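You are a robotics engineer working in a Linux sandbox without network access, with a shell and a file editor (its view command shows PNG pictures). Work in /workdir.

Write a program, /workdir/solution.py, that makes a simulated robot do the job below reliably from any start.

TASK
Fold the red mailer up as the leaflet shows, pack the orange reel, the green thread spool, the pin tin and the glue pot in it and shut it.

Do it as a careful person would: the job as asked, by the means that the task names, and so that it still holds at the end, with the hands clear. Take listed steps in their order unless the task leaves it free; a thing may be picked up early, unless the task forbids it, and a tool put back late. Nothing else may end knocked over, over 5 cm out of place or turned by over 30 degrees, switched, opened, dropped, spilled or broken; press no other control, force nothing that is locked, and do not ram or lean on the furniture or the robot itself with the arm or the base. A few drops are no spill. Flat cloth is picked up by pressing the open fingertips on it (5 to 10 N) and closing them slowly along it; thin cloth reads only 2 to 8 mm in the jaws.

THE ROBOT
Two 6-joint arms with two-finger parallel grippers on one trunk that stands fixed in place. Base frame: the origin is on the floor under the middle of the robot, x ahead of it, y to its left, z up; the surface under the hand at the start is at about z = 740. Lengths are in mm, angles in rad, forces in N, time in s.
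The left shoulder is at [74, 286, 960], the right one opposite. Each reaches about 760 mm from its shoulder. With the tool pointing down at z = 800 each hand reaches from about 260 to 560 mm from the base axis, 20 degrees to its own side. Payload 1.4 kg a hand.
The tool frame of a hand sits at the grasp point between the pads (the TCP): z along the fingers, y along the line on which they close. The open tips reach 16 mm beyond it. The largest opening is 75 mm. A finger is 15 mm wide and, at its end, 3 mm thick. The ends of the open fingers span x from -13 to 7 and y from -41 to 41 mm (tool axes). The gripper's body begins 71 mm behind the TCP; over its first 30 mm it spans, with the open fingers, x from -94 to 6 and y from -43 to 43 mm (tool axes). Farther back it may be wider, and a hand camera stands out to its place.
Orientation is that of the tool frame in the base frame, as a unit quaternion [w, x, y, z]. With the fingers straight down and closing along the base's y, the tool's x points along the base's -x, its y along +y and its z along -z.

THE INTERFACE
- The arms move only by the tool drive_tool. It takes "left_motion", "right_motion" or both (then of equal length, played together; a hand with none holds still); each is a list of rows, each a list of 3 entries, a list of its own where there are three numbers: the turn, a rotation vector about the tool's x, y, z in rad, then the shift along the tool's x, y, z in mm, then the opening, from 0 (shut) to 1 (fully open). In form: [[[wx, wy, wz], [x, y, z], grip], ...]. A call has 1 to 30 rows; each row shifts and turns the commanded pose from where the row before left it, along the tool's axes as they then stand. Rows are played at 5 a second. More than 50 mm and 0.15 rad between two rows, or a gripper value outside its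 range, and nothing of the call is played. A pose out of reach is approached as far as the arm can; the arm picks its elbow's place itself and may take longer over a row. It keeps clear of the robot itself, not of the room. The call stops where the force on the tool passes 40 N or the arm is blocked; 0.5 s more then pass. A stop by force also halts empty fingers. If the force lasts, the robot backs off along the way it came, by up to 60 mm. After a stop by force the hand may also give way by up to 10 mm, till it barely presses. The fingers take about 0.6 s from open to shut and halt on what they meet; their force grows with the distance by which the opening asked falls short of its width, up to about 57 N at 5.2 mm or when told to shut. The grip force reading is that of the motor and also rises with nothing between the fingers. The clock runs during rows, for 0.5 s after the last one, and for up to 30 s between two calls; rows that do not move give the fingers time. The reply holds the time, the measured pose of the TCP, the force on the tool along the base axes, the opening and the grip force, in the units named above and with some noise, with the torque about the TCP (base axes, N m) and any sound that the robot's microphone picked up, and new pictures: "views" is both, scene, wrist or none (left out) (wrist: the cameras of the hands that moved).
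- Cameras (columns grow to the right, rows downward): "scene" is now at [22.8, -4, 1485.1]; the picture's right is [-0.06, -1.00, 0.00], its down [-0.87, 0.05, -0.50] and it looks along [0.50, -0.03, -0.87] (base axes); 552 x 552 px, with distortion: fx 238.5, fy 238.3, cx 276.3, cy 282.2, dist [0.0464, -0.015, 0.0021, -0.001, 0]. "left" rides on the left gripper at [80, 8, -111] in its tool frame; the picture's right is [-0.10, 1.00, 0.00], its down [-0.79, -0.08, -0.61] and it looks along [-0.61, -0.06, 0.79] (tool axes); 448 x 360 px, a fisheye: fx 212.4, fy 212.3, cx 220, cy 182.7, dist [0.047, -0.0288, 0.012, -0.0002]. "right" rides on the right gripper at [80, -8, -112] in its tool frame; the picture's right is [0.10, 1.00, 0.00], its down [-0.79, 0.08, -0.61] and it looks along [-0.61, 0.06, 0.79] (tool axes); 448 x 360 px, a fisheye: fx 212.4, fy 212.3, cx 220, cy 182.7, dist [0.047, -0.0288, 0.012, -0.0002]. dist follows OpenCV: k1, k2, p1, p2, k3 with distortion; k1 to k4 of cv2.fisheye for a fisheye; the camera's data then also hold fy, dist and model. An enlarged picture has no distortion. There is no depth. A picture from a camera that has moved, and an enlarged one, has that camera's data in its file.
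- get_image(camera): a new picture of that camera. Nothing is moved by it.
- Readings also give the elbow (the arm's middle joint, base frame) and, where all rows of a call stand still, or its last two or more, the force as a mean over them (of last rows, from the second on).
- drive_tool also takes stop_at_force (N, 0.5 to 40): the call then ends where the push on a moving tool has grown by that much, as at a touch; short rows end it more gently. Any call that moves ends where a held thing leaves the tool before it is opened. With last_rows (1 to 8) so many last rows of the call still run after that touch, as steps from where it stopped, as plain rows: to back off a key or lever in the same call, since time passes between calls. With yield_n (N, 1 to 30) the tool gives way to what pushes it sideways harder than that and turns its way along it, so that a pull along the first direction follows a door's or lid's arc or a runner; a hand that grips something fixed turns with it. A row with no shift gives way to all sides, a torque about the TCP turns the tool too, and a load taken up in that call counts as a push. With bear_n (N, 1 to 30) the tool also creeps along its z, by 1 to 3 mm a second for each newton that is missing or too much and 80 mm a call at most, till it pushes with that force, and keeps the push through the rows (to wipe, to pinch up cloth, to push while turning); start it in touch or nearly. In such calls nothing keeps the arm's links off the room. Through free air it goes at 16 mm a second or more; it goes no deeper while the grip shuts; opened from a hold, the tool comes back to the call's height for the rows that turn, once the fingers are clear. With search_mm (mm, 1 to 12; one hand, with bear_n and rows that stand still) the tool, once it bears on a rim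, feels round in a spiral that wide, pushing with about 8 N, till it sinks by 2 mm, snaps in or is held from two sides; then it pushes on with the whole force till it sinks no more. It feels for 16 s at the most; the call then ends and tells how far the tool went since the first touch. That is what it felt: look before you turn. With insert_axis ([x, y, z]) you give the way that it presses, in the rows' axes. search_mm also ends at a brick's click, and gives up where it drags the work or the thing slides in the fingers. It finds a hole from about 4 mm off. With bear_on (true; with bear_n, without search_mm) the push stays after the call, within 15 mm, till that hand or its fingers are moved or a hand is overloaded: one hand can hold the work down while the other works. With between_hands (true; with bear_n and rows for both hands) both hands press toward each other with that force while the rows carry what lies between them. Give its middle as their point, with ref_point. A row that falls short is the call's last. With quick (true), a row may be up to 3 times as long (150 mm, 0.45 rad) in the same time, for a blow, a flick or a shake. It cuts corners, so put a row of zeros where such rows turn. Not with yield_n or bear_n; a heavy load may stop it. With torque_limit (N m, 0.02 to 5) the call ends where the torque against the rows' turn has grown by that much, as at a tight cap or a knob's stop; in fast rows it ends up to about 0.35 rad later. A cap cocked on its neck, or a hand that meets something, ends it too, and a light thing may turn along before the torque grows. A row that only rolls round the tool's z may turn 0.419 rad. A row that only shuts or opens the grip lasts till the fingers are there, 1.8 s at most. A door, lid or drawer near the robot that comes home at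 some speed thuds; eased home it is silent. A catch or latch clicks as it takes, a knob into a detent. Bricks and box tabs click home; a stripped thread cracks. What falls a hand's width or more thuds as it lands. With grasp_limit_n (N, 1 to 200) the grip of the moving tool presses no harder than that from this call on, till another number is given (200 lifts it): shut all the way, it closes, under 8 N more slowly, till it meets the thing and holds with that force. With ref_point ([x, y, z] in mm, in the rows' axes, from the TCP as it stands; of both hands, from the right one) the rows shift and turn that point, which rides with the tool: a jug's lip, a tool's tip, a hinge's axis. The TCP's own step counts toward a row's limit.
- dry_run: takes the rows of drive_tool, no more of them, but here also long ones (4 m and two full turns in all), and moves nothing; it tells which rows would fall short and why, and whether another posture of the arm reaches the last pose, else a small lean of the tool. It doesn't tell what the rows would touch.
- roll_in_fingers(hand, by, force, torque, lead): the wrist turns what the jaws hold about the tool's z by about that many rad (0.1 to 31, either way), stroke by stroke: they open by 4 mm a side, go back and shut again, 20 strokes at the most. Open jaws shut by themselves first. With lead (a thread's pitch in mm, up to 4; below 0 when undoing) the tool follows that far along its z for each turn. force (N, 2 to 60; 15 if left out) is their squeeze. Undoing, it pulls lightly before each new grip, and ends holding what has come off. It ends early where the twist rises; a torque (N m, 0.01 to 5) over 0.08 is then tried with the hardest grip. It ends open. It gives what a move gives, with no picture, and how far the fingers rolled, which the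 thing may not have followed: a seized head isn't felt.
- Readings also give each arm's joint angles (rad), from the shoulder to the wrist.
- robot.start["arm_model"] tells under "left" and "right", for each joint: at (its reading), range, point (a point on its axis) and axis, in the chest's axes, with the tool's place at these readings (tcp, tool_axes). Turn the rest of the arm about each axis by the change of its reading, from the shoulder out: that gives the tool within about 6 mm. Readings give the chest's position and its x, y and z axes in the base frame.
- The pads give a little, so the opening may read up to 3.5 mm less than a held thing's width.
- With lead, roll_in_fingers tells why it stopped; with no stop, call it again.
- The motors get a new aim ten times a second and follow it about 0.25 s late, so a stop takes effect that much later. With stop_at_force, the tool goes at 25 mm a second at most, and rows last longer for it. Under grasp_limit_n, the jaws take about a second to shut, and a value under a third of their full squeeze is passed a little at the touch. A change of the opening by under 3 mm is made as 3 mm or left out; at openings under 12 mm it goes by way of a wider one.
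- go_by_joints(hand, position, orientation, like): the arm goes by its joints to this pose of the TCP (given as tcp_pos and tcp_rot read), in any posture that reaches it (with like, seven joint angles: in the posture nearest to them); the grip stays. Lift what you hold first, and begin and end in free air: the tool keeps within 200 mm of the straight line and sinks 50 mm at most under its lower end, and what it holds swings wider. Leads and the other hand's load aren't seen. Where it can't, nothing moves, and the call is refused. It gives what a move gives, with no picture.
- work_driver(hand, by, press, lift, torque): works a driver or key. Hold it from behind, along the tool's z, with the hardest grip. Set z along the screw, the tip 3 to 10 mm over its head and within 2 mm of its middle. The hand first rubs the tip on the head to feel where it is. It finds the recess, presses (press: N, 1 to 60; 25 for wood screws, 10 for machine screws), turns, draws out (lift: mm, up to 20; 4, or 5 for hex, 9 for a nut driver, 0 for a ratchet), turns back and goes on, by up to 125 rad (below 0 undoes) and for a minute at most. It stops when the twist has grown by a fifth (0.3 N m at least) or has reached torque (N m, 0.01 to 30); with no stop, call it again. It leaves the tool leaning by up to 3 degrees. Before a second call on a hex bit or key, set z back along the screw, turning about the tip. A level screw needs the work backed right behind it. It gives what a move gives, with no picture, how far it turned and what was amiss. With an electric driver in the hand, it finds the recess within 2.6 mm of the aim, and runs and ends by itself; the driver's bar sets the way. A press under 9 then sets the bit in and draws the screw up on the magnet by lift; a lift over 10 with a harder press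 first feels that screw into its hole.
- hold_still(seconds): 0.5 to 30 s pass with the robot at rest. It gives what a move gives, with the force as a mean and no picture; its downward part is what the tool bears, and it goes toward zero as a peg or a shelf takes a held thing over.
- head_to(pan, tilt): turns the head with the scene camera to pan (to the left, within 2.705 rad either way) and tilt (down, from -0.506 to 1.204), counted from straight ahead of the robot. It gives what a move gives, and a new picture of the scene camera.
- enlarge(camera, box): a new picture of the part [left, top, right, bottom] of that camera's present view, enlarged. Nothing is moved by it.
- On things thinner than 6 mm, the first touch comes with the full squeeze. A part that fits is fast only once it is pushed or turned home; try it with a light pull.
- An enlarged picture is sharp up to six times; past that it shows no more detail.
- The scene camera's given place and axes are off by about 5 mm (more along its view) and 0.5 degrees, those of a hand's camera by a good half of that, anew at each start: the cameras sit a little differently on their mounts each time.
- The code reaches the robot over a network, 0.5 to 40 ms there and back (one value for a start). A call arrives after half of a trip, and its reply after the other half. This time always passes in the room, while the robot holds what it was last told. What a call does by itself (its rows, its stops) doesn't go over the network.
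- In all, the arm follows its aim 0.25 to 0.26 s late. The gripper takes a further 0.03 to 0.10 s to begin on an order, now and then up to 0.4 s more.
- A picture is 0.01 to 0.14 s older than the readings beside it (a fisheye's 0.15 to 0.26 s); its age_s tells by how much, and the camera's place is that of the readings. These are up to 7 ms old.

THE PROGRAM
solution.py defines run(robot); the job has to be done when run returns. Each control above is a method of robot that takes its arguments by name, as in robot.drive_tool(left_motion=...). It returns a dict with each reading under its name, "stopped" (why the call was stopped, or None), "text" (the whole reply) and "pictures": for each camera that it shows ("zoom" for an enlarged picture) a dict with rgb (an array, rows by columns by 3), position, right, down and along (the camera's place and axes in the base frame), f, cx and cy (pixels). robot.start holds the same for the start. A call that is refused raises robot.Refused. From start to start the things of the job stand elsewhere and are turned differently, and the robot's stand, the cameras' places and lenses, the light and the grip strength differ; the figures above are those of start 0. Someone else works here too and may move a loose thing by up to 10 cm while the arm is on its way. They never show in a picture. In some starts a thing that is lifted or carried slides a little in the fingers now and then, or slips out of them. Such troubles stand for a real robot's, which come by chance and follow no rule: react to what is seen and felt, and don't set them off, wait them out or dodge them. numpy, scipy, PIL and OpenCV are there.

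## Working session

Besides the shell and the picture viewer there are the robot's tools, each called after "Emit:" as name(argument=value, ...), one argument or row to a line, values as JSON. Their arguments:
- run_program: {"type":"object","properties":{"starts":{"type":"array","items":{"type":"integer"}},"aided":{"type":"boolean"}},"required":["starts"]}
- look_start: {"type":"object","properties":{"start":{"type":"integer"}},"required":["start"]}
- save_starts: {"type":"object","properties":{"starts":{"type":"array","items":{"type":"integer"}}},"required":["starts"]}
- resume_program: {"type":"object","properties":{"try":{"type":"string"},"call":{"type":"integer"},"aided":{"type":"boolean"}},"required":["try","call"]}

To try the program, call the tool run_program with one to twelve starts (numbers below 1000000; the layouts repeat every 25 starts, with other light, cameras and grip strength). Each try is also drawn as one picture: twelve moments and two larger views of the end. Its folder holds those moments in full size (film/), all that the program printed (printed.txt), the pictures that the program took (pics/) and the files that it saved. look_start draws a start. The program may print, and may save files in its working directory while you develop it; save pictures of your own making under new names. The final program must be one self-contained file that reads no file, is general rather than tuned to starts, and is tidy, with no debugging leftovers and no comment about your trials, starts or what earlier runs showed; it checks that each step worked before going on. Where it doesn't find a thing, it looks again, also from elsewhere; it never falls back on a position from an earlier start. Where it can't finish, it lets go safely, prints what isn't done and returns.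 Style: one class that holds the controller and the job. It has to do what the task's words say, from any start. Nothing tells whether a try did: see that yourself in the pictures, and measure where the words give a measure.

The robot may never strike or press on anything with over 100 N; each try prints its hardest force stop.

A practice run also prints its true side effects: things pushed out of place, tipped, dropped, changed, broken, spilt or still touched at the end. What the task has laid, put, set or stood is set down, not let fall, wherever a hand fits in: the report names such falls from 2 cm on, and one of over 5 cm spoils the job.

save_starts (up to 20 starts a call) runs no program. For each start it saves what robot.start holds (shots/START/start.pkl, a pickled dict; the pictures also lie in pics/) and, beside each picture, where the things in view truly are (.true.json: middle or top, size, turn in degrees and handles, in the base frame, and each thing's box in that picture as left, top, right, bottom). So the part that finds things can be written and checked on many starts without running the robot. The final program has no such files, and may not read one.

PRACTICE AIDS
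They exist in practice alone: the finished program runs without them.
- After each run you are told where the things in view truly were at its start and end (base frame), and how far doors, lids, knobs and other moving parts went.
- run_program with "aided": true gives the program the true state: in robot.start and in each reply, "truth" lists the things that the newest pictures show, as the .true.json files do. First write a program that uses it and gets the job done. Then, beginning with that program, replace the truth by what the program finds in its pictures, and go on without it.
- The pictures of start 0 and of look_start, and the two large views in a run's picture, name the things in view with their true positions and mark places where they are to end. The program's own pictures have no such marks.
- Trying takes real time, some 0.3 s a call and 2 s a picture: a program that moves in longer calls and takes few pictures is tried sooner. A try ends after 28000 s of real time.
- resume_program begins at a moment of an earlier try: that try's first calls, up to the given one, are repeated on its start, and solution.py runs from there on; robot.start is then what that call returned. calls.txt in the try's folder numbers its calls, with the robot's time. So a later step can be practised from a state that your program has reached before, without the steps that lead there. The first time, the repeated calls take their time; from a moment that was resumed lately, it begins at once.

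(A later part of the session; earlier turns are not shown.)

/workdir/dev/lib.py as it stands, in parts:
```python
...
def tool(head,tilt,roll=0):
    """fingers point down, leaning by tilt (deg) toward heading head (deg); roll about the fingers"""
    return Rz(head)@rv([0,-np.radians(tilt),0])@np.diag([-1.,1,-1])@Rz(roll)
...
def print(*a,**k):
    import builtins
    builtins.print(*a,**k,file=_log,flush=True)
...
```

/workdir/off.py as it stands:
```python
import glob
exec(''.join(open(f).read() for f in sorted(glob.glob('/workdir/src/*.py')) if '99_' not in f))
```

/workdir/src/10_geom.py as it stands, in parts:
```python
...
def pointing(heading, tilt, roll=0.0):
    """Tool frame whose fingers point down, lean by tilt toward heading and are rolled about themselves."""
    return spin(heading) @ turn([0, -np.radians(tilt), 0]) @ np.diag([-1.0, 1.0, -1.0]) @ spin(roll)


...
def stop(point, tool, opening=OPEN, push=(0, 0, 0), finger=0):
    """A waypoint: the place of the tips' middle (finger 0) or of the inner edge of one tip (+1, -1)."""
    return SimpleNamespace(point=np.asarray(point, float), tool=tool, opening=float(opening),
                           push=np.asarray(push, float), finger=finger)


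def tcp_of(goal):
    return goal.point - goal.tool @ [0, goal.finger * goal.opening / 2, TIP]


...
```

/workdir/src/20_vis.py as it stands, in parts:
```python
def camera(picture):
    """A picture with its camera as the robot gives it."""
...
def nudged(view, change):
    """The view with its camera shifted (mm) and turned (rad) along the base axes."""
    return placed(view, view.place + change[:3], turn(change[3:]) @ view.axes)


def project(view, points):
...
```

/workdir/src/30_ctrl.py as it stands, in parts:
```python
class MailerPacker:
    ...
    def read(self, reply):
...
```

View /workdir/pics/m1.png

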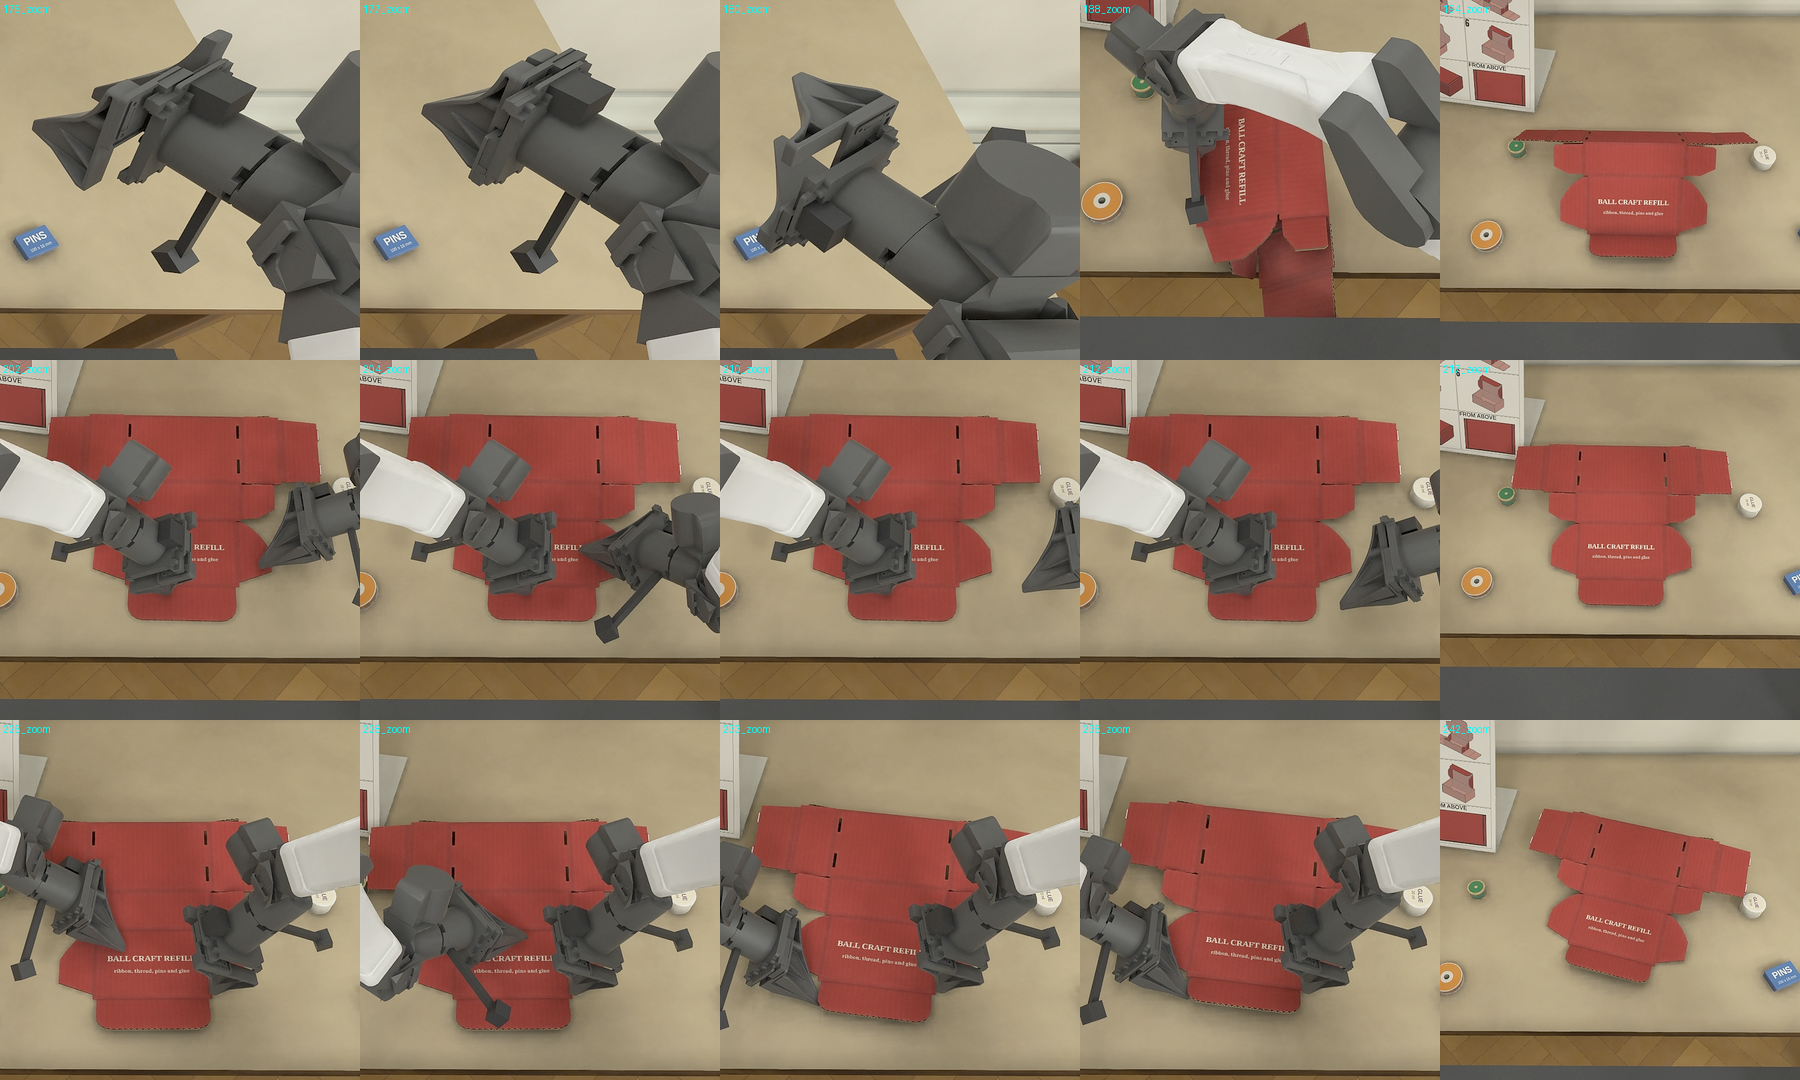

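```bash
cd /workdir && cat > /tmp/t.py <<'EOF'
exec(open('off.py').read())
from PIL import Image
st=pickle.load(open('runs/025_start24/ck_back.pkl','rb'))
def load(f):
    d=json.load(open(f+'.json')); return d
d=load('runs/026_start24/pics/175_zoom'); print(d)
out=[]
for n,(w,roll) in zip((175,177,180),((75,0),(0,0),(75,-90))):
    d=load(f'runs/026_start24/pics/{n}_zoom'); c=d.get('camera',d); rgb=np.array(Image.open(f'runs/026_start24/pics/{n}_zoom.png').convert('RGB'))
    c=dict(c); c['rgb']=rgb
    v=nudged(camera(c),st['head_error'])
    g=stop([330,-250,1100],pointing(30,75,roll),w); tcp=tcp_of(g)
    im=(255*(rgb/255)**0.55).astype('u1').copy()
    def line(a,b,col):
        p=project(v,[tcp+g.tool@a,tcp+g.tool@b]).astype(int); cv2.line(im,tuple(p[0].tolist()),tuple(p[1].tolist()),col,1)
    for z in (16,-20,-50,-71,-101,-130,-166):
        if roll==0:
            line([0,-80,z],[0,80,z],(0,255,255))
        else: line([-100,0,z],[100,0,z],(0,255,255))
    for y in (-75,-50,-25,0,25,50,75):
        if roll==0: line([0,y,16],[0,y,-166],(255,255,0))
        else: line([y,0,16],[y,0,-166],(255,255,0))
    out.append(im)
Image.fromarray(np.hstack(out)).save('pics/m1.png')
EOF
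python3 /tmp/t.py
```

```text
{'position': [25.6, -0.1, 1489.8], 'right': [-0.001, -1.0, 0.0], 'down': [-0.8418, 0.0008, -0.5398], 'along': [0.5398, -0.0005, -0.8418], 'f': 807.6, 'cx': -299.1, 'cy': 234.3, 'age_s': 0.054}
```

View /workdir/pics/m1.png

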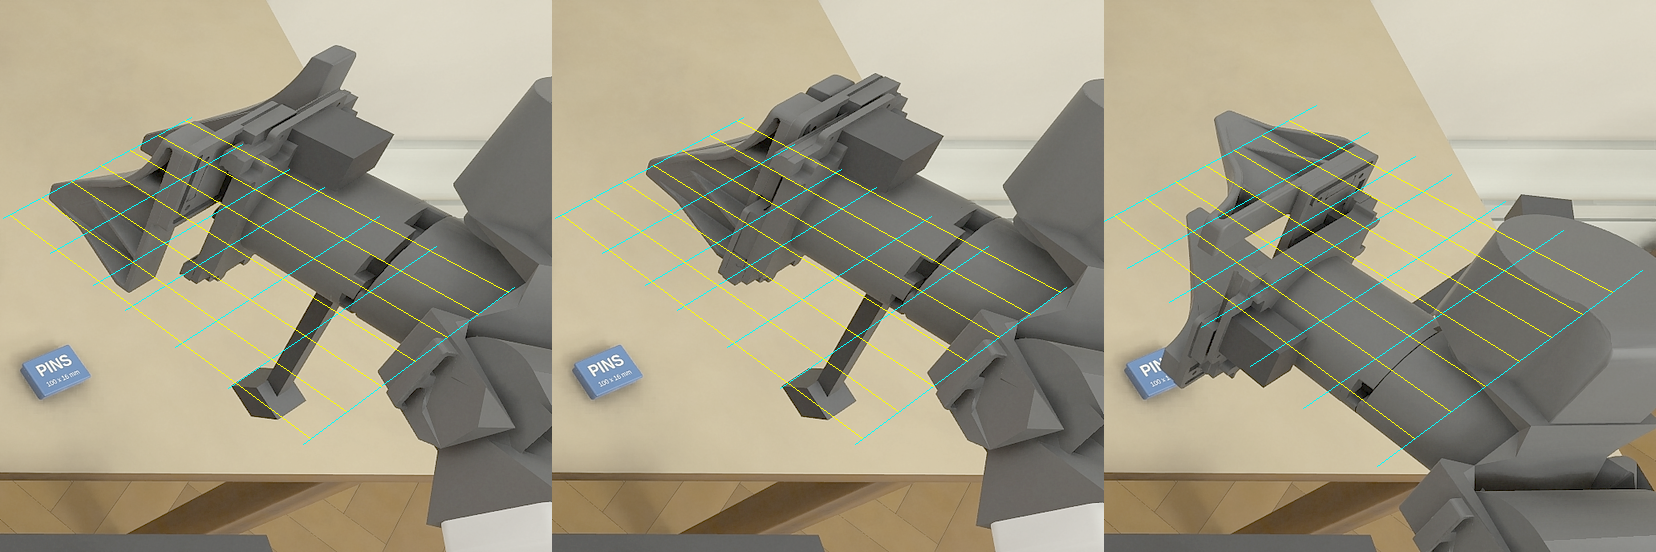

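```bash
cd /workdir && ls && cat mk.sh L.sh off.py && wc -l src/* && cat src/00_head.py src/05_box.py src/10_geom.py
```

```text
L.sh
dev
ex
geo.py
mk.sh
mont.py
off.py
pics
runs
shots
solution.py
src
start0
#!/bin/bash
# ./mk.sh [experiment.py [checkpoint.pkl]]: builds solution.py from src/
cd /workdir
if [ -n "$1" ]; then cat $(ls src/*.py | grep -v 99_) "$1" > solution.py; else cat src/*.py > solution.py; fi
if [ -n "$2" ]; then python3 -c "
import base64,zlib,pickle,sys
b=open('$2','rb').read(); open('solution.py','a').write('\nSTATE=%r\n'%base64.b64encode(zlib.compress(b))); print('resume at call',pickle.loads(b)['calls'])"; fi
python3 -c "import ast;ast.parse(open('/workdir/solution.py').read())"
#!/bin/bash
# ./L.sh [run prefix] [width]: log of the last (or the given) runs
p=${1:-$(ls /workdir/runs | sort | tail -1 | cut -c1-3)}
for r in /workdir/runs/$p*; do echo "== $(basename $r)"; cat $r/log.txt | sed 's/  */ /g; s/\[ /[/g; s/\.0\([],}) ]\)/\1/g; s/np.float64//g' | cut -c1-${2:-260}; cat $r/printed.txt | tail -12; done
import glob
exec(''.join(open(f).read() for f in sorted(glob.glob('/workdir/src/*.py')) if '99_' not in f))
   35 src/00_head.py
   37 src/05_box.py
  123 src/10_geom.py
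  171 src/20_vis.py
  154 src/30_ctrl.py
  163 src/40_see.py
   89 src/50_blank.py
  145 src/60_fold.py
  917 total
"""Fold the red mailer, pack the four things in it and shut it.

Lengths are in mm, forces in N and angles in degrees, but for joint angles (rad).
The box frame lies on the table under the middle of the mailer's floor: y points to the lid, z up.
"""
from types import SimpleNamespace

import cv2
import numpy as np
from scipy.optimize import least_squares
from scipy.spatial.transform import Rotation
import pickle, json  #DBG
np.set_printoptions(precision=1, suppress=True, linewidth=200)  #DBG

TABLE = 740.0
HANDS = ('left', 'right')
SIDE = {'left': 1, 'right': -1}
OTHER = {'left': 'right', 'right': 'left'}
TIP = 16.0
OPEN = 75.0

# The arm: joint ranges, and how its soft joints differ from their commands and their readings.
JOINT_MIN = np.array([-2.583, -1.536, 0.035, -1.536, 0.035, -2.059])
JOINT_MAX = np.array([3.019, 2.059, 3.054, 1.536, 3.107, 2.059])
STIFFNESS = np.array([80.0, 80.0, 80.0, 10.0, 10.0, 10.0])
FRICTION = np.array([4.5, 5.0, 16.0, 21.0, 17.5, 13.5]) / 1000
LOAD_FRICTION = np.array([0.0, 2.3, 0.0, 0.0, 0.0, 0.0]) / 1000
DROOP = np.array([0.0, 3.0, 4.0, -1.0, 0.0, 0.0]) / 1000
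BACKLASH = np.radians([0.16, 0.1, 0.05, 0.2, 0.2, 0.23])
FLEX = np.radians([0.0, 0.04, 0.07, 0.05, 0.0, 0.0])
# How far off each calibrated figure may be: joint zeros, the arm's seat (shift, turn), the camera's mount (shift, turn).
ARM_SPREAD = np.r_[np.radians([0.6, 0.8, 0.6, 3, 2.5, 2.5]), [3] * 3, [0.006] * 3, [4] * 3, [0.005] * 3]
NEUTRAL = np.array([0.0, 0.6, 1.5, 1.04, 1.57, 0.0])
APEX = np.array([5.0, 39.4, TIP])

CARD = 3.0


def mirrored(half):
    return half + [(-x, y) for x, y in half[::-1] if x]


def blank_panels():
    """The panels of the flat blank, each with its parent, the foot of its hinge and its outline."""
    flap = [(76.5, 225.2), (76.5, 260), (74.1, 269), (67.5, 275.6), (58.5, 278)]
    panels = {'floor': (None, None, mirrored([(93.3, -56.5), (93.3, 56.5)])),
              'front': ('floor', (0, -56.5), mirrored([(0, -104), (7.8, -107), (11, -115), (90, -115), (90, -56.5)])),
              'back': ('floor', (0, 56.5), mirrored([(90, 56.5), (90, 115.8)])),
              'lid': ('back', (0, 115.8), mirrored([(82, 115.8), (82, 225.2)])),
              'flap': ('lid', (0, 225.2), mirrored(flap))}
    ear = [(90, 59), (140, 59), (142.5, 62.5), (142.5, 97), (118, 111.5), (90, 113)]
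    wing = [(82, 116), (100, 124), (116, 140), (126, 156), (132, 167), (132, 201), (82, 219)]
    for side in (1, -1):
        for name, parent, hinge, outline in (
                ('front ear', 'front', 89.9, [(x, -y) for x, y in ear[::-1]]),
                ('back ear', 'back', 89.9, ear),
                ('wing', 'lid', 82, wing),
                ('outer', 'floor', 93.3, [(93.3, -57.7), (152.2, -57.7), (152.2, 57.7), (93.3, 57.7)]),
                ('top', ('outer', side), 152.2, [(152.2, -54), (159, -54), (159, 54), (152.2, 54)]),
                ('inner', ('top', side), 159, [(159, -53.7), (217, -51), (217, 51), (159, 53.7)])):
            panels[name, side] = parent, (side * hinge, 0), [(side * x, y) for x, y in outline[::side]]
    return {name: (parent, hinge, np.array(outline, float)) for name, (parent, hinge, outline) in panels.items()}


PANELS = blank_panels()
FLAT = {name: 0.0 for name in PANELS if name != 'floor'}
EARS = [(ear, side) for ear in ('front ear', 'back ear') for side in (1, -1)]

# Places (x, y toward the hand's side, height) and leans (heading toward that side, tilt) to calibrate from.
VIEWPOINTS = [(360, 200, 150, 0, 0), (400, 240, 90, -90, 18), (330, 150, 100, -40, 30), (440, 130, 90, 0, 22),
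              (300, 70, 110, -90, 5), (390, 110, 80, -90, 38), (290, 240, 90, 20, 12), (380, 60, 130, -50, 15)]


def turn(vector):
    """Rotation matrix of a rotation vector (rad)."""
    return cv2.Rodrigues(np.asarray(vector, float))[0]


def spin(degrees):
    return turn([0, 0, np.radians(degrees)])


def between(first, second):
    """Rotation vector that takes one frame to another, in the first one's axes."""
    return Rotation.from_matrix(first.T @ second).as_rotvec()


def wrap(degrees):
    return (degrees + 180) % 360 - 180


def pointing(heading, tilt, roll=0.0):
    """Tool frame whose fingers point down, lean by tilt toward heading and are rolled about themselves."""
    return spin(heading) @ turn([0, -np.radians(tilt), 0]) @ np.diag([-1.0, 1.0, -1.0]) @ spin(roll)


def chain(hand, q):
    """TCP, tool frame, and a point and the axis of each joint."""
    side = SIDE[hand]
    frame = turn([0, 0, -side * q[0]])
    across = frame[:, 1]
    points = [np.array([60.0, 300.0 * side, 960.0])]
    points.append(points[0] + 20 * frame[:, 0])
    for pitch, link in ((q[1], [0, 0, 264]), (q[2] - np.pi / 2, [245, 0, 60]), (q[3], [74, 0, 0])):
        frame = frame @ turn([0, pitch, 0])
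        points.append(points[-1] + frame @ link)
    points.append(points[-1])
    swing = side * frame[:, 2]
    frame = frame @ turn([0, 0, side * (q[4] - np.pi / 2)]) @ turn([-side * q[5], 0, 0])
    tool = np.column_stack([-frame[:, 2], frame[:, 1], frame[:, 0]])
    axes = np.array([[0, 0, -side], across, across, across, swing, -side * tool[:, 2]])
    return points[-1] + tool @ [44, 0, 166.3], tool, np.array(points), axes


def joints_for(hand, tcp, tool):
    """Joint angles for a tool pose, and by how much (rad) they keep within their ranges."""
    side = SIDE[hand]
    wrist = tcp - tool @ [44, 0, 166.3] - [60, 300 * side, 960]
    azimuth = np.arctan2(wrist[1], wrist[0])
    local = turn([0, 0, -azimuth]) @ tool
    pitch = np.arctan2(-local[2, 2], local[0, 2])
    swing = np.arcsin(np.clip(local[1, 2], -1, 1))
    across = (turn([0, pitch, 0]) @ turn([0, 0, swing])).T @ local[:, 1]
    out = np.hypot(wrist[0], wrist[1]) - 20 - 74 * np.cos(pitch)
    up = wrist[2] + 74 * np.sin(pitch)
    upper, fore, span = 264.0, np.hypot(245, 60), np.hypot(out, up)
    cosine = (span ** 2 - upper ** 2 - fore ** 2) / (2 * upper * fore)
    bend = np.arccos(np.clip(cosine, -1, 1))
    shoulder = np.arctan2(out, up) - np.arctan2(fore * np.sin(bend), upper + fore * np.cos(bend))
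    elbow = bend + np.arctan2(60, 245)
    q = np.array([-side * azimuth, shoulder, elbow, pitch - shoulder - elbow + np.pi / 2,
                  np.pi / 2 + side * swing, -side * np.arctan2(across[2], across[1])])
    margin = min((q - JOINT_MIN).min(), (JOINT_MAX - q).min(), 2 * (0.95 - cosine))
    return np.clip(q, JOINT_MIN + 0.01, JOINT_MAX - 0.01), margin


def torques(hand, q, push=np.zeros(3)):
    """Joint torques (N m) of the arm's own weight, and of a push of the fingertips."""
    tcp, tool, points, axes = chain(hand, q)
    masses = (((points[1] + points[2]) / 2, 1.4, 2), ((points[2] + points[3]) / 2, 1.0, 3),
              (points[4], 0.85, 4), (tcp + tool @ [-44, 0, -90], 0.7, 6))
    weight = np.zeros(6)
    for centre, mass, carriers in masses:
        weight[:carriers] += (np.cross(centre - points, [0, 0, -9.81 * mass]) * axes).sum(1)[:carriers]
    return weight / 1000, (np.cross(tcp + TIP * tool[:, 2] - points, push) * axes).sum(1) / 1000


def arm_model(hand, figures):
    """How an arm truly differs from its readings. The readings are about right at the neutral posture."""
    seat, shoulder = turn(figures[9:12]), np.array([60.0, 300.0 * SIDE[hand], 960.0])
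    neutral = seat @ (chain(hand, NEUTRAL + figures[:6] + FLEX * torques(hand, NEUTRAL)[0])[0] - shoulder)
    return SimpleNamespace(zero=figures[:6], seat=seat, mount_shift=figures[12:15], mount_turn=turn(figures[15:]),
                           shift=chain(hand, NEUTRAL)[0] + figures[6:9] - neutral - seat @ shoulder)


def true_pose(hand, model, q, way, weight):
    """TCP and tool frame for read joint angles, after the joints last moved the given way."""
    tcp, tool = chain(hand, q + model.zero + FLEX * weight - BACKLASH * way)[:2]
    return model.seat @ tcp + model.shift, model.seat @ tool


def on_hand(view, pose, model):
    """A hand camera's view, with the camera where it truly sits in the tool frame."""
    tcp, tool = pose
    return placed(view, tool.T @ (view.place - tcp) + model.mount_shift, model.mount_turn @ tool.T @ view.axes)


def stop(point, tool, opening=OPEN, push=(0, 0, 0), finger=0):
    """A waypoint: the place of the tips' middle (finger 0) or of the inner edge of one tip (+1, -1)."""
    return SimpleNamespace(point=np.asarray(point, float), tool=tool, opening=float(opening),
                           push=np.asarray(push, float), finger=finger)


def tcp_of(goal):
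    return goal.point - goal.tool @ [0, goal.finger * goal.opening / 2, TIP]


def blend(first, second, share):
    start = tcp_of(first) + first.tool @ [0, second.finger * first.opening / 2, TIP]
    return stop(start + share * (second.point - start), first.tool @ turn(share * between(first.tool, second.tool)),
                first.opening + share * (second.opening - first.opening),
                first.push + share * (second.push - first.push), second.finger)


def panel_frames(pose, folds):
    """For each panel, the turn and shift that take it from the flat blank to its place in the base frame."""
    frames = {'floor': (spin(pose[2]), np.array([pose[0], pose[1], TABLE]))}
    for name, (parent, hinge, _) in PANELS.items():
        if parent:
            fold = turn(np.radians(folds[name]) * np.sign([hinge[1], -hinge[0], 0]))
            axes, origin = frames[parent]
            pivot = np.array([*hinge, CARD / 2])
            frames[name] = axes @ fold, origin + axes @ (pivot - fold @ pivot)
    return frames
```

```bash
cd /workdir && cat src/20_vis.py src/30_ctrl.py
```

```text
def camera(picture):
    """A picture with its camera as the robot gives it."""
    left, _, right = np.linalg.svd(np.column_stack([picture['right'], picture['down'], picture['along']]))
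    return SimpleNamespace(rgb=picture['rgb'], place=np.array(picture['position'], float), axes=left @ right,
                           focal=np.array([picture['f'], picture.get('fy', picture['f'])]),
                           centre=np.array([picture['cx'], picture['cy']]),
                           dist=picture.get('dist'), fisheye=picture.get('model') == 'fisheye')


def placed(view, place, axes):
    return SimpleNamespace(**{**vars(view), 'place': place, 'axes': axes})


def nudged(view, change):
    """The view with its camera shifted (mm) and turned (rad) along the base axes."""
    return placed(view, view.place + change[:3], turn(change[3:]) @ view.axes)


def project(view, points):
    local = (np.asarray(points, float) - view.place) @ view.axes
    if view.fisheye:
        radius = np.linalg.norm(local[..., :2], axis=-1, keepdims=True) + 1e-9
        angle = np.minimum(np.arctan2(radius, local[..., 2:]), 1.6)
        flat = local[..., :2] / radius * angle * np.polyval([*view.dist[::-1], 1], angle ** 2)
    else:
        flat = local[..., :2] / np.maximum(local[..., 2:], 1)
        if view.dist is not None:
            k1, k2, p1, p2, k3 = view.dist
            square = (flat ** 2).sum(-1, keepdims=True)
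            flat = flat * (np.polyval([k3, k2, k1, 1], square) + 2 * flat @ [[p2], [p1]]) + square * [p2, p1]
    return view.centre + view.focal * flat


def ray(view, pixels):
    """Directions in the base frame in which the pixels look."""
    flat = (np.asarray(pixels, float) - view.centre) / view.focal
    if view.fisheye:
        radius = angle = np.linalg.norm(flat, axis=-1, keepdims=True) + 1e-9
        for _ in range(6):
            angle = radius / np.polyval([*view.dist[::-1], 1], angle ** 2)
        return np.concatenate([flat / radius * np.sin(angle), np.cos(angle)], -1) @ view.axes.T
    for _ in range(1 if view.dist is None else 6):
        way = np.concatenate([flat, np.ones_like(flat[..., :1])], -1) @ view.axes.T
        flat = flat - (project(view, view.place + 100 * way) - pixels) / view.focal
    return way


def on_level(view, pixels, height):
    """The points at this height over the table that the pixels show."""
    way = ray(view, pixels)
    return view.place + way * (TABLE + height - view.place[2]) / np.minimum(way[..., 2:], -1e-6)


def sample(image, pixels):
    return cv2.remap(image, pixels[..., 0].astype('f4'), pixels[..., 1].astype('f4'), cv2.INTER_LINEAR)


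def colours(view):
    """Warmth (log red/green), yellowness (log green/blue) and lightness of each pixel, less those of the table."""
    red, green, blue = np.log(cv2.GaussianBlur(view.rgb.astype('f4'), (0, 0), 0.7) + 2).transpose(2, 0, 1)
    tones = np.dstack([red - green, green - blue, green])
    table = (tones[..., 0] < 0.42) & (tones[..., 1] > 0.17) & (tones[..., 1] < 0.55) & (green > 3.5)
    tones -= np.median(tones[table], 0) if table.sum() > 500 else np.array([0.13, 0.32, 4.8], 'f4')
    view.tones = tones
    view.card = tones[..., 0] - 0.5 * tones[..., 1] > 0.4
    view.bare = ~view.card & (tones[..., 1] > -0.13) & (tones[..., 2] > -0.9)
    return view


def card_outline(spacing=5.0):
    """Points along the edges of every panel, on both faces, each with a second point a little further along."""
    edges = {}
    for name, (_, _, outline) in PANELS.items():
        pairs = []
        for first, second in zip(outline, np.roll(outline, -1, 0)):
            length = np.linalg.norm(second - first)
            way = (second - first) / length
            for distance in np.linspace(3, length - 3, int(length / spacing)) if length > 12 else []:
                pairs += [[[*(first + (distance + ahead) * way), z] for ahead in (0, 1)] for z in (0, CARD)]
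        edges[name] = np.array(pairs)
    return edges


EDGES = card_outline()


def edge_points(pose, folds):
    return np.vstack([EDGES[name] @ axes.T + origin for name, (axes, origin) in panel_frames(pose, folds).items()])


def corners(pose, folds, heights=(0, CARD)):
    """The corners of each panel's faces in the base frame."""
    return [np.insert(PANELS[name][2], 2, z, 1) @ axes.T + origin
            for name, (axes, origin) in panel_frames(pose, folds).items() for z in heights]


def silhouette(view, pose, folds, scale=1.0):
    """The mailer as it would show in the view, drawn at the given scale."""
    mask = np.zeros([int(size * scale) for size in view.rgb.shape[:2]], 'u1')
    faces = corners(pose, folds)
    if view.fisheye:
        faces = [np.linspace(face, np.roll(face, -1, 0), 6, False, axis=1).reshape(-1, 3) for face in faces]
    pixels = np.round(8 * (scale * (project(view, np.vstack(faces)) + 0.5) - 0.5)).astype('i4')
    for face in np.split(pixels, np.cumsum([len(face) for face in faces])[:-1]):
        cv2.fillPoly(mask, [face], 1, shift=3)
    return mask


def rim_points(view, pose, folds):
    """Which edge points lie on the silhouette's rim; their pixels and outward normals."""
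    pairs = project(view, edge_points(pose, folds))
    pixels, along = pairs[:, 0], pairs[:, 1] - pairs[:, 0]
    normals = along[:, ::-1] * [1, -1] / (np.linalg.norm(along, axis=1, keepdims=True) + 1e-9)
    mask = silhouette(view, pose, folds).astype('f4')
    cover = sample(mask, pixels[:, None] + np.array([[-6], [-2.5], [2.5], [6]]) * normals[:, None])
    behind, ahead = cover[:, :2].mean(1), cover[:, 2:].mean(1)
    normals *= np.sign(behind - ahead)[:, None]
    twin = np.arange(len(pixels)) ^ 1
    chosen = (np.abs(behind - ahead) > 0.95) & (((pixels - pixels[twin]) * normals).sum(1) >= 0)
    return chosen, pixels[chosen], normals[chosen]


def find_edges(view, pixels, normals, reach):
    """Where card turns to bare table along these normals, and along which of them it does."""
    steps = np.arange(-reach - 4, reach + 4.01, 0.5)
    lines = pixels[:, None] + steps[None, :, None] * normals[:, None]
    card, bare = sample(view.card.astype('f4'), lines), sample(view.bare.astype('f4'), lines)
    light = sample(np.exp(view.tones[..., 2]), lines)
    rise = np.maximum(light[:, 5:-3] - light[:, 3:-5], 0)
    score = rise * (card[:, :-8] > 0.5) * (bare[:, 8:] > 0.5) * np.exp(-0.5 * (steps[4:-4] / reach) ** 2)
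    weight = rise ** 2 * (np.abs(np.arange(rise.shape[1]) - score.argmax(1)[:, None]) <= 3) + 1e-9
    return pixels + (weight @ steps[4:-4] / weight.sum(1))[:, None] * normals, score.max(1) > 0


def fit_rim(scene_of, spread, reaches):
    """Changes, each about its spread at most, that lay the mailer's rim on the picture's.

    scene_of(changes) gives the view, the pose and the folds. Also tells how many rim points fit, and their share.
    """
    change = np.zeros(len(spread))
    for reach in reaches:
        view, pose, folds = scene_of(change)
        chosen, pixels, normals = rim_points(view, pose, folds)
        if len(pixels) == 0:
            return change, 0, 0.0
        edges, found = find_edges(view, pixels, normals, reach)

        def misfit(trial):
            view, pose, folds = scene_of(trial)
            offsets = (project(view, edge_points(pose, folds)[chosen, 0]) - edges) * normals
            return np.r_[offsets[found].sum(1), trial / spread]

        result = least_squares(misfit, change, loss='soft_l1', f_scale=max(0.5, reach / 8), x_scale=spread,
                               max_nfev=8)
        change = result.x
    close = (np.abs(result.fun[:-len(spread)]) < 1.5).sum()
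    return change, close, close / max(found.sum(), 1)


def find_apex(view, guess):
    """The top of the dark fingertip near a pixel of an enlarged hand picture."""
    left, top = np.maximum(guess.astype(int) - 45, 0)
    patch = cv2.GaussianBlur(view.rgb[top:top + 100, left:left + 90, 0].astype('f4'), (0, 0), 0.8)
    dark, light = np.percentile(patch[-15:], 10), np.median(patch[:40])
    _, labels, stats, _ = cv2.connectedComponentsWithStats((patch < (dark + light) / 2).astype('u1'))
    if light < 1.4 * dark or len(stats) < 2:
        return None
    rows, columns = np.nonzero(labels == 1 + stats[1:, cv2.CC_STAT_AREA].argmax())
    return np.array([left + columns[rows <= rows.min() + 3].mean(), top + rows.min()]) if rows.min() > 2 else None


class MailerPacker:
    """Controller for the two soft arms, and the job itself."""

    def __init__(self, robot):
        self.robot = robot
        self.calls = 0  #DBG
        self.truth = {}  #DBG
        self.logfile = open('log.txt', 'w')  #DBG
        self.trace = []  #DBG
        self.arms = {hand: SimpleNamespace(model=arm_model(hand, np.zeros(18)), way=np.zeros(6))
                     for hand in HANDS}
        self.heard = ''
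        self.read(robot.start)
        for hand, arm in self.arms.items():
            arm.command = arm.read
            self.take_over(hand)
        self.pose = None
        self.folds = dict(FLAT)
        self.head_error = np.zeros(6)
        self.head = None

    # ---------------------------------------------------------------- talking to the robot

    def log(self, *words):  #DBG
        print(f'#{self.calls}', *words, file=self.logfile, flush=True)  #DBG

    def read(self, reply):
        self.reply = reply
        for hand, arm in self.arms.items():
            if hand + '_tcp_pos' in reply:
                w, x, y, z = reply[hand + '_tcp_rot']
                arm.read = np.array(reply[hand + '_tcp_pos']), Rotation.from_quat([x, y, z, w]).as_matrix()
                arm.q = np.delete(reply[hand + '_joint angles'], 2)
                arm.force = np.array(reply[hand + '_contact_force'])
                arm.width = reply[hand + '_opening']
        for t in reply.get('truth') or []: self.truth[t['name']] = t  #DBG
        extra = [l for l in reply['text'].split('\n') if l.strip() and not l.startswith(('left_', 'right_', 'chest', 'head pan', 'clock', 'left joints allow', 'right joints allow', 'stops so far'))]  #DBG
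        if self.calls and (extra or reply.get('stopped')) and 'left_tcp_pos' in reply: self.log('!!', reply.get('stopped'), ' | '.join(extra)[:300])  #DBG
        return reply

    def call(self, name, **arguments):
        self.calls += 1  #DBG
        return self.read(getattr(self.robot, name)(**arguments))

    def true_pose(self, hand):
        arm = self.arms[hand]
        return true_pose(hand, arm.model, arm.q, arm.way, torques(hand, arm.q)[0])

    def fingertip(self, hand, finger=0):
        tcp, tool = self.true_pose(hand)
        return tcp + tool @ [0, finger * self.arms[hand].width / 2, TIP]

    def take_over(self, hand):
        """Plan on from where the arm is read to be."""
        arm = self.arms[hand]
        arm.goal = stop(self.fingertip(hand), self.true_pose(hand)[1], arm.width if arm.width > 3 else 0)
        arm.turning_point = self.posture(hand, arm.goal)[0]

    # ---------------------------------------------------------------- moving

    def posture(self, hand, goal):
        """True joint angles at a goal, and by how much they keep within their ranges."""
        model = self.arms[hand].model
        return joints_for(hand, model.seat.T @ (tcp_of(goal) - model.shift), model.seat.T @ goal.tool)

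    def command_for(self, hand, goal):
        """The pose to command so that the tool truly gets to the goal and pushes as the goal asks."""
        arm = self.arms[hand]
        q, margin = self.posture(hand, goal)
        self.worst = min(getattr(self, 'worst', 1), margin)  #DBG
        moved = np.abs(q - arm.turning_point) > 0.002
        arm.way = np.where(moved, np.sign(q - arm.turning_point), arm.way)
        arm.turning_point = np.where(moved, q, arm.turning_point)
        weight, load = torques(hand, q, goal.push)
        tcp, tool = chain(hand, q + load / STIFFNESS)[:2]
        load /= max(1, np.linalg.norm(tcp - tcp_of(goal)) / 115, np.linalg.norm(between(tool, goal.tool)) / 0.4)
        lag = (BACKLASH + FRICTION + LOAD_FRICTION * np.abs(weight - load)) * arm.way
        q = q - arm.model.zero - DROOP + lag + load / STIFFNESS - FLEX * (weight - load)
        arm.asked = np.clip(q, JOINT_MIN + 0.01, JOINT_MAX - 0.01)
        return chain(hand, arm.asked)[:2]

    def play(self, paths, rest=1, **options):
        """Send each hand through its goals, one row a goal. Tells whether every row was played."""
        self.worst = 1  #DBG
        rows = {hand: [] for hand in paths}
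        for goals in zip(*paths.values()):
            aims = {hand: self.command_for(hand, goal) for hand, goal in zip(paths, goals)}
            parts = 1 + int(max(max(np.linalg.norm(aim[0] - self.arms[hand].command[0]) / 49,
                                    np.linalg.norm(between(self.arms[hand].command[1], aim[1])) / 0.148)
                                for hand, aim in aims.items()))
            for hand, goal in zip(paths, goals):
                arm = self.arms[hand]
                (place, tool), aim = arm.command, aims[hand]
                twist, shift = between(tool, aim[1]) / parts, (aim[0] - place) / parts
                for _ in range(parts):
                    rows[hand].append([twist.tolist(), (tool.T @ shift).tolist(), goal.opening / OPEN])
                    tool = tool @ turn(twist)
                arm.command, arm.goal = aim, goal
        if self.worst < 0: self.log('!! margin', list(paths), round(self.worst, 2))  #DBG
        for hand_rows in rows.values():
            hand_rows += [[[0.0] * 3, [0.0] * 3, hand_rows[-1][2]]] * rest
        for first in range(0, len(hand_rows), 30):
            reply = self.call('drive_tool', **{hand + '_motion': rows[hand][first:first + 30] for hand in rows},
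                              **options)
            self.heard += reply['text']
            if reply['stopped']:
                for hand in paths:
                    self.arms[hand].command = self.arms[hand].read
                    self.take_over(hand)
                return False
        for hand in paths: a = self.arms[hand]; self.trace.append((self.calls, hand, a.asked, a.q, a.way, a.goal.push, a.force))  #DBG
        return True

    def move(self, step=20.0, rest=1, **ways):
        """Move hands in straight lines through waypoints, in step with each other; step is in mm a row."""
        ways = {hand: [self.arms[hand].goal] + (way if isinstance(way, list) else [way])
                for hand, way in ways.items()}
        paths = {hand: [] for hand in ways}
        for index in range(1, max(map(len, ways.values()))):
            legs = {hand: (way[min(index - 1, len(way) - 1)], way[min(index, len(way) - 1)])
                    for hand, way in ways.items()}
            length = max(max(np.linalg.norm(blend(first, second, 0).point - second.point),
                             120 * np.linalg.norm(between(first.tool, second.tool)),
                             2.5 * np.linalg.norm(second.push - first.push),
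                             0.5 * abs(second.opening - first.opening)) for first, second in legs.values())
            count = max(1, int(np.ceil(length / step)))
            for hand, leg in legs.items():
                paths[hand] += [blend(*leg, (row + 1) / count) for row in range(count)]
        return self.play(paths, rest)

    def swing(self, rest=1, **goals):
        """Move hands to goals along straight lines in joint space; for free air."""
        ends = {hand: [self.posture(hand, goal)[0] for goal in (self.arms[hand].goal, goals[hand])] for hand in goals}
        count = 1 + int(max(np.abs((last - first) * [13, 13, 13, 9, 9, 8]).max() for first, last in ends.values()))
        paths = {hand: [] for hand in goals}
        for hand, (first, last) in ends.items():
            model = self.arms[hand].model
            for row in range(1, count):
                tcp, tool = chain(hand, first + (last - first) * row / count)[:2]
                paths[hand].append(stop(model.seat @ (tcp + TIP * tool[:, 2]) + model.shift, model.seat @ tool,
                                        goals[hand].opening))
            paths[hand].append(goals[hand])
        return self.play(paths, rest)

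    def anchor(self, hand):
        """Tie the reckoned command to the robot's own again; for free air."""
        arm = self.arms[hand]
        arm.command = self.command_for(hand, arm.goal)
        x, y, z, w = Rotation.from_matrix(arm.command[1]).as_quat().tolist()
        self.call('go_by_joints', hand=hand, position=arm.command[0].tolist(), orientation=[w, x, y, z])

    def parked(self, hand):
        return stop([290, 520 * SIDE[hand], TABLE + 210], pointing(45 * SIDE[hand], 0))
```

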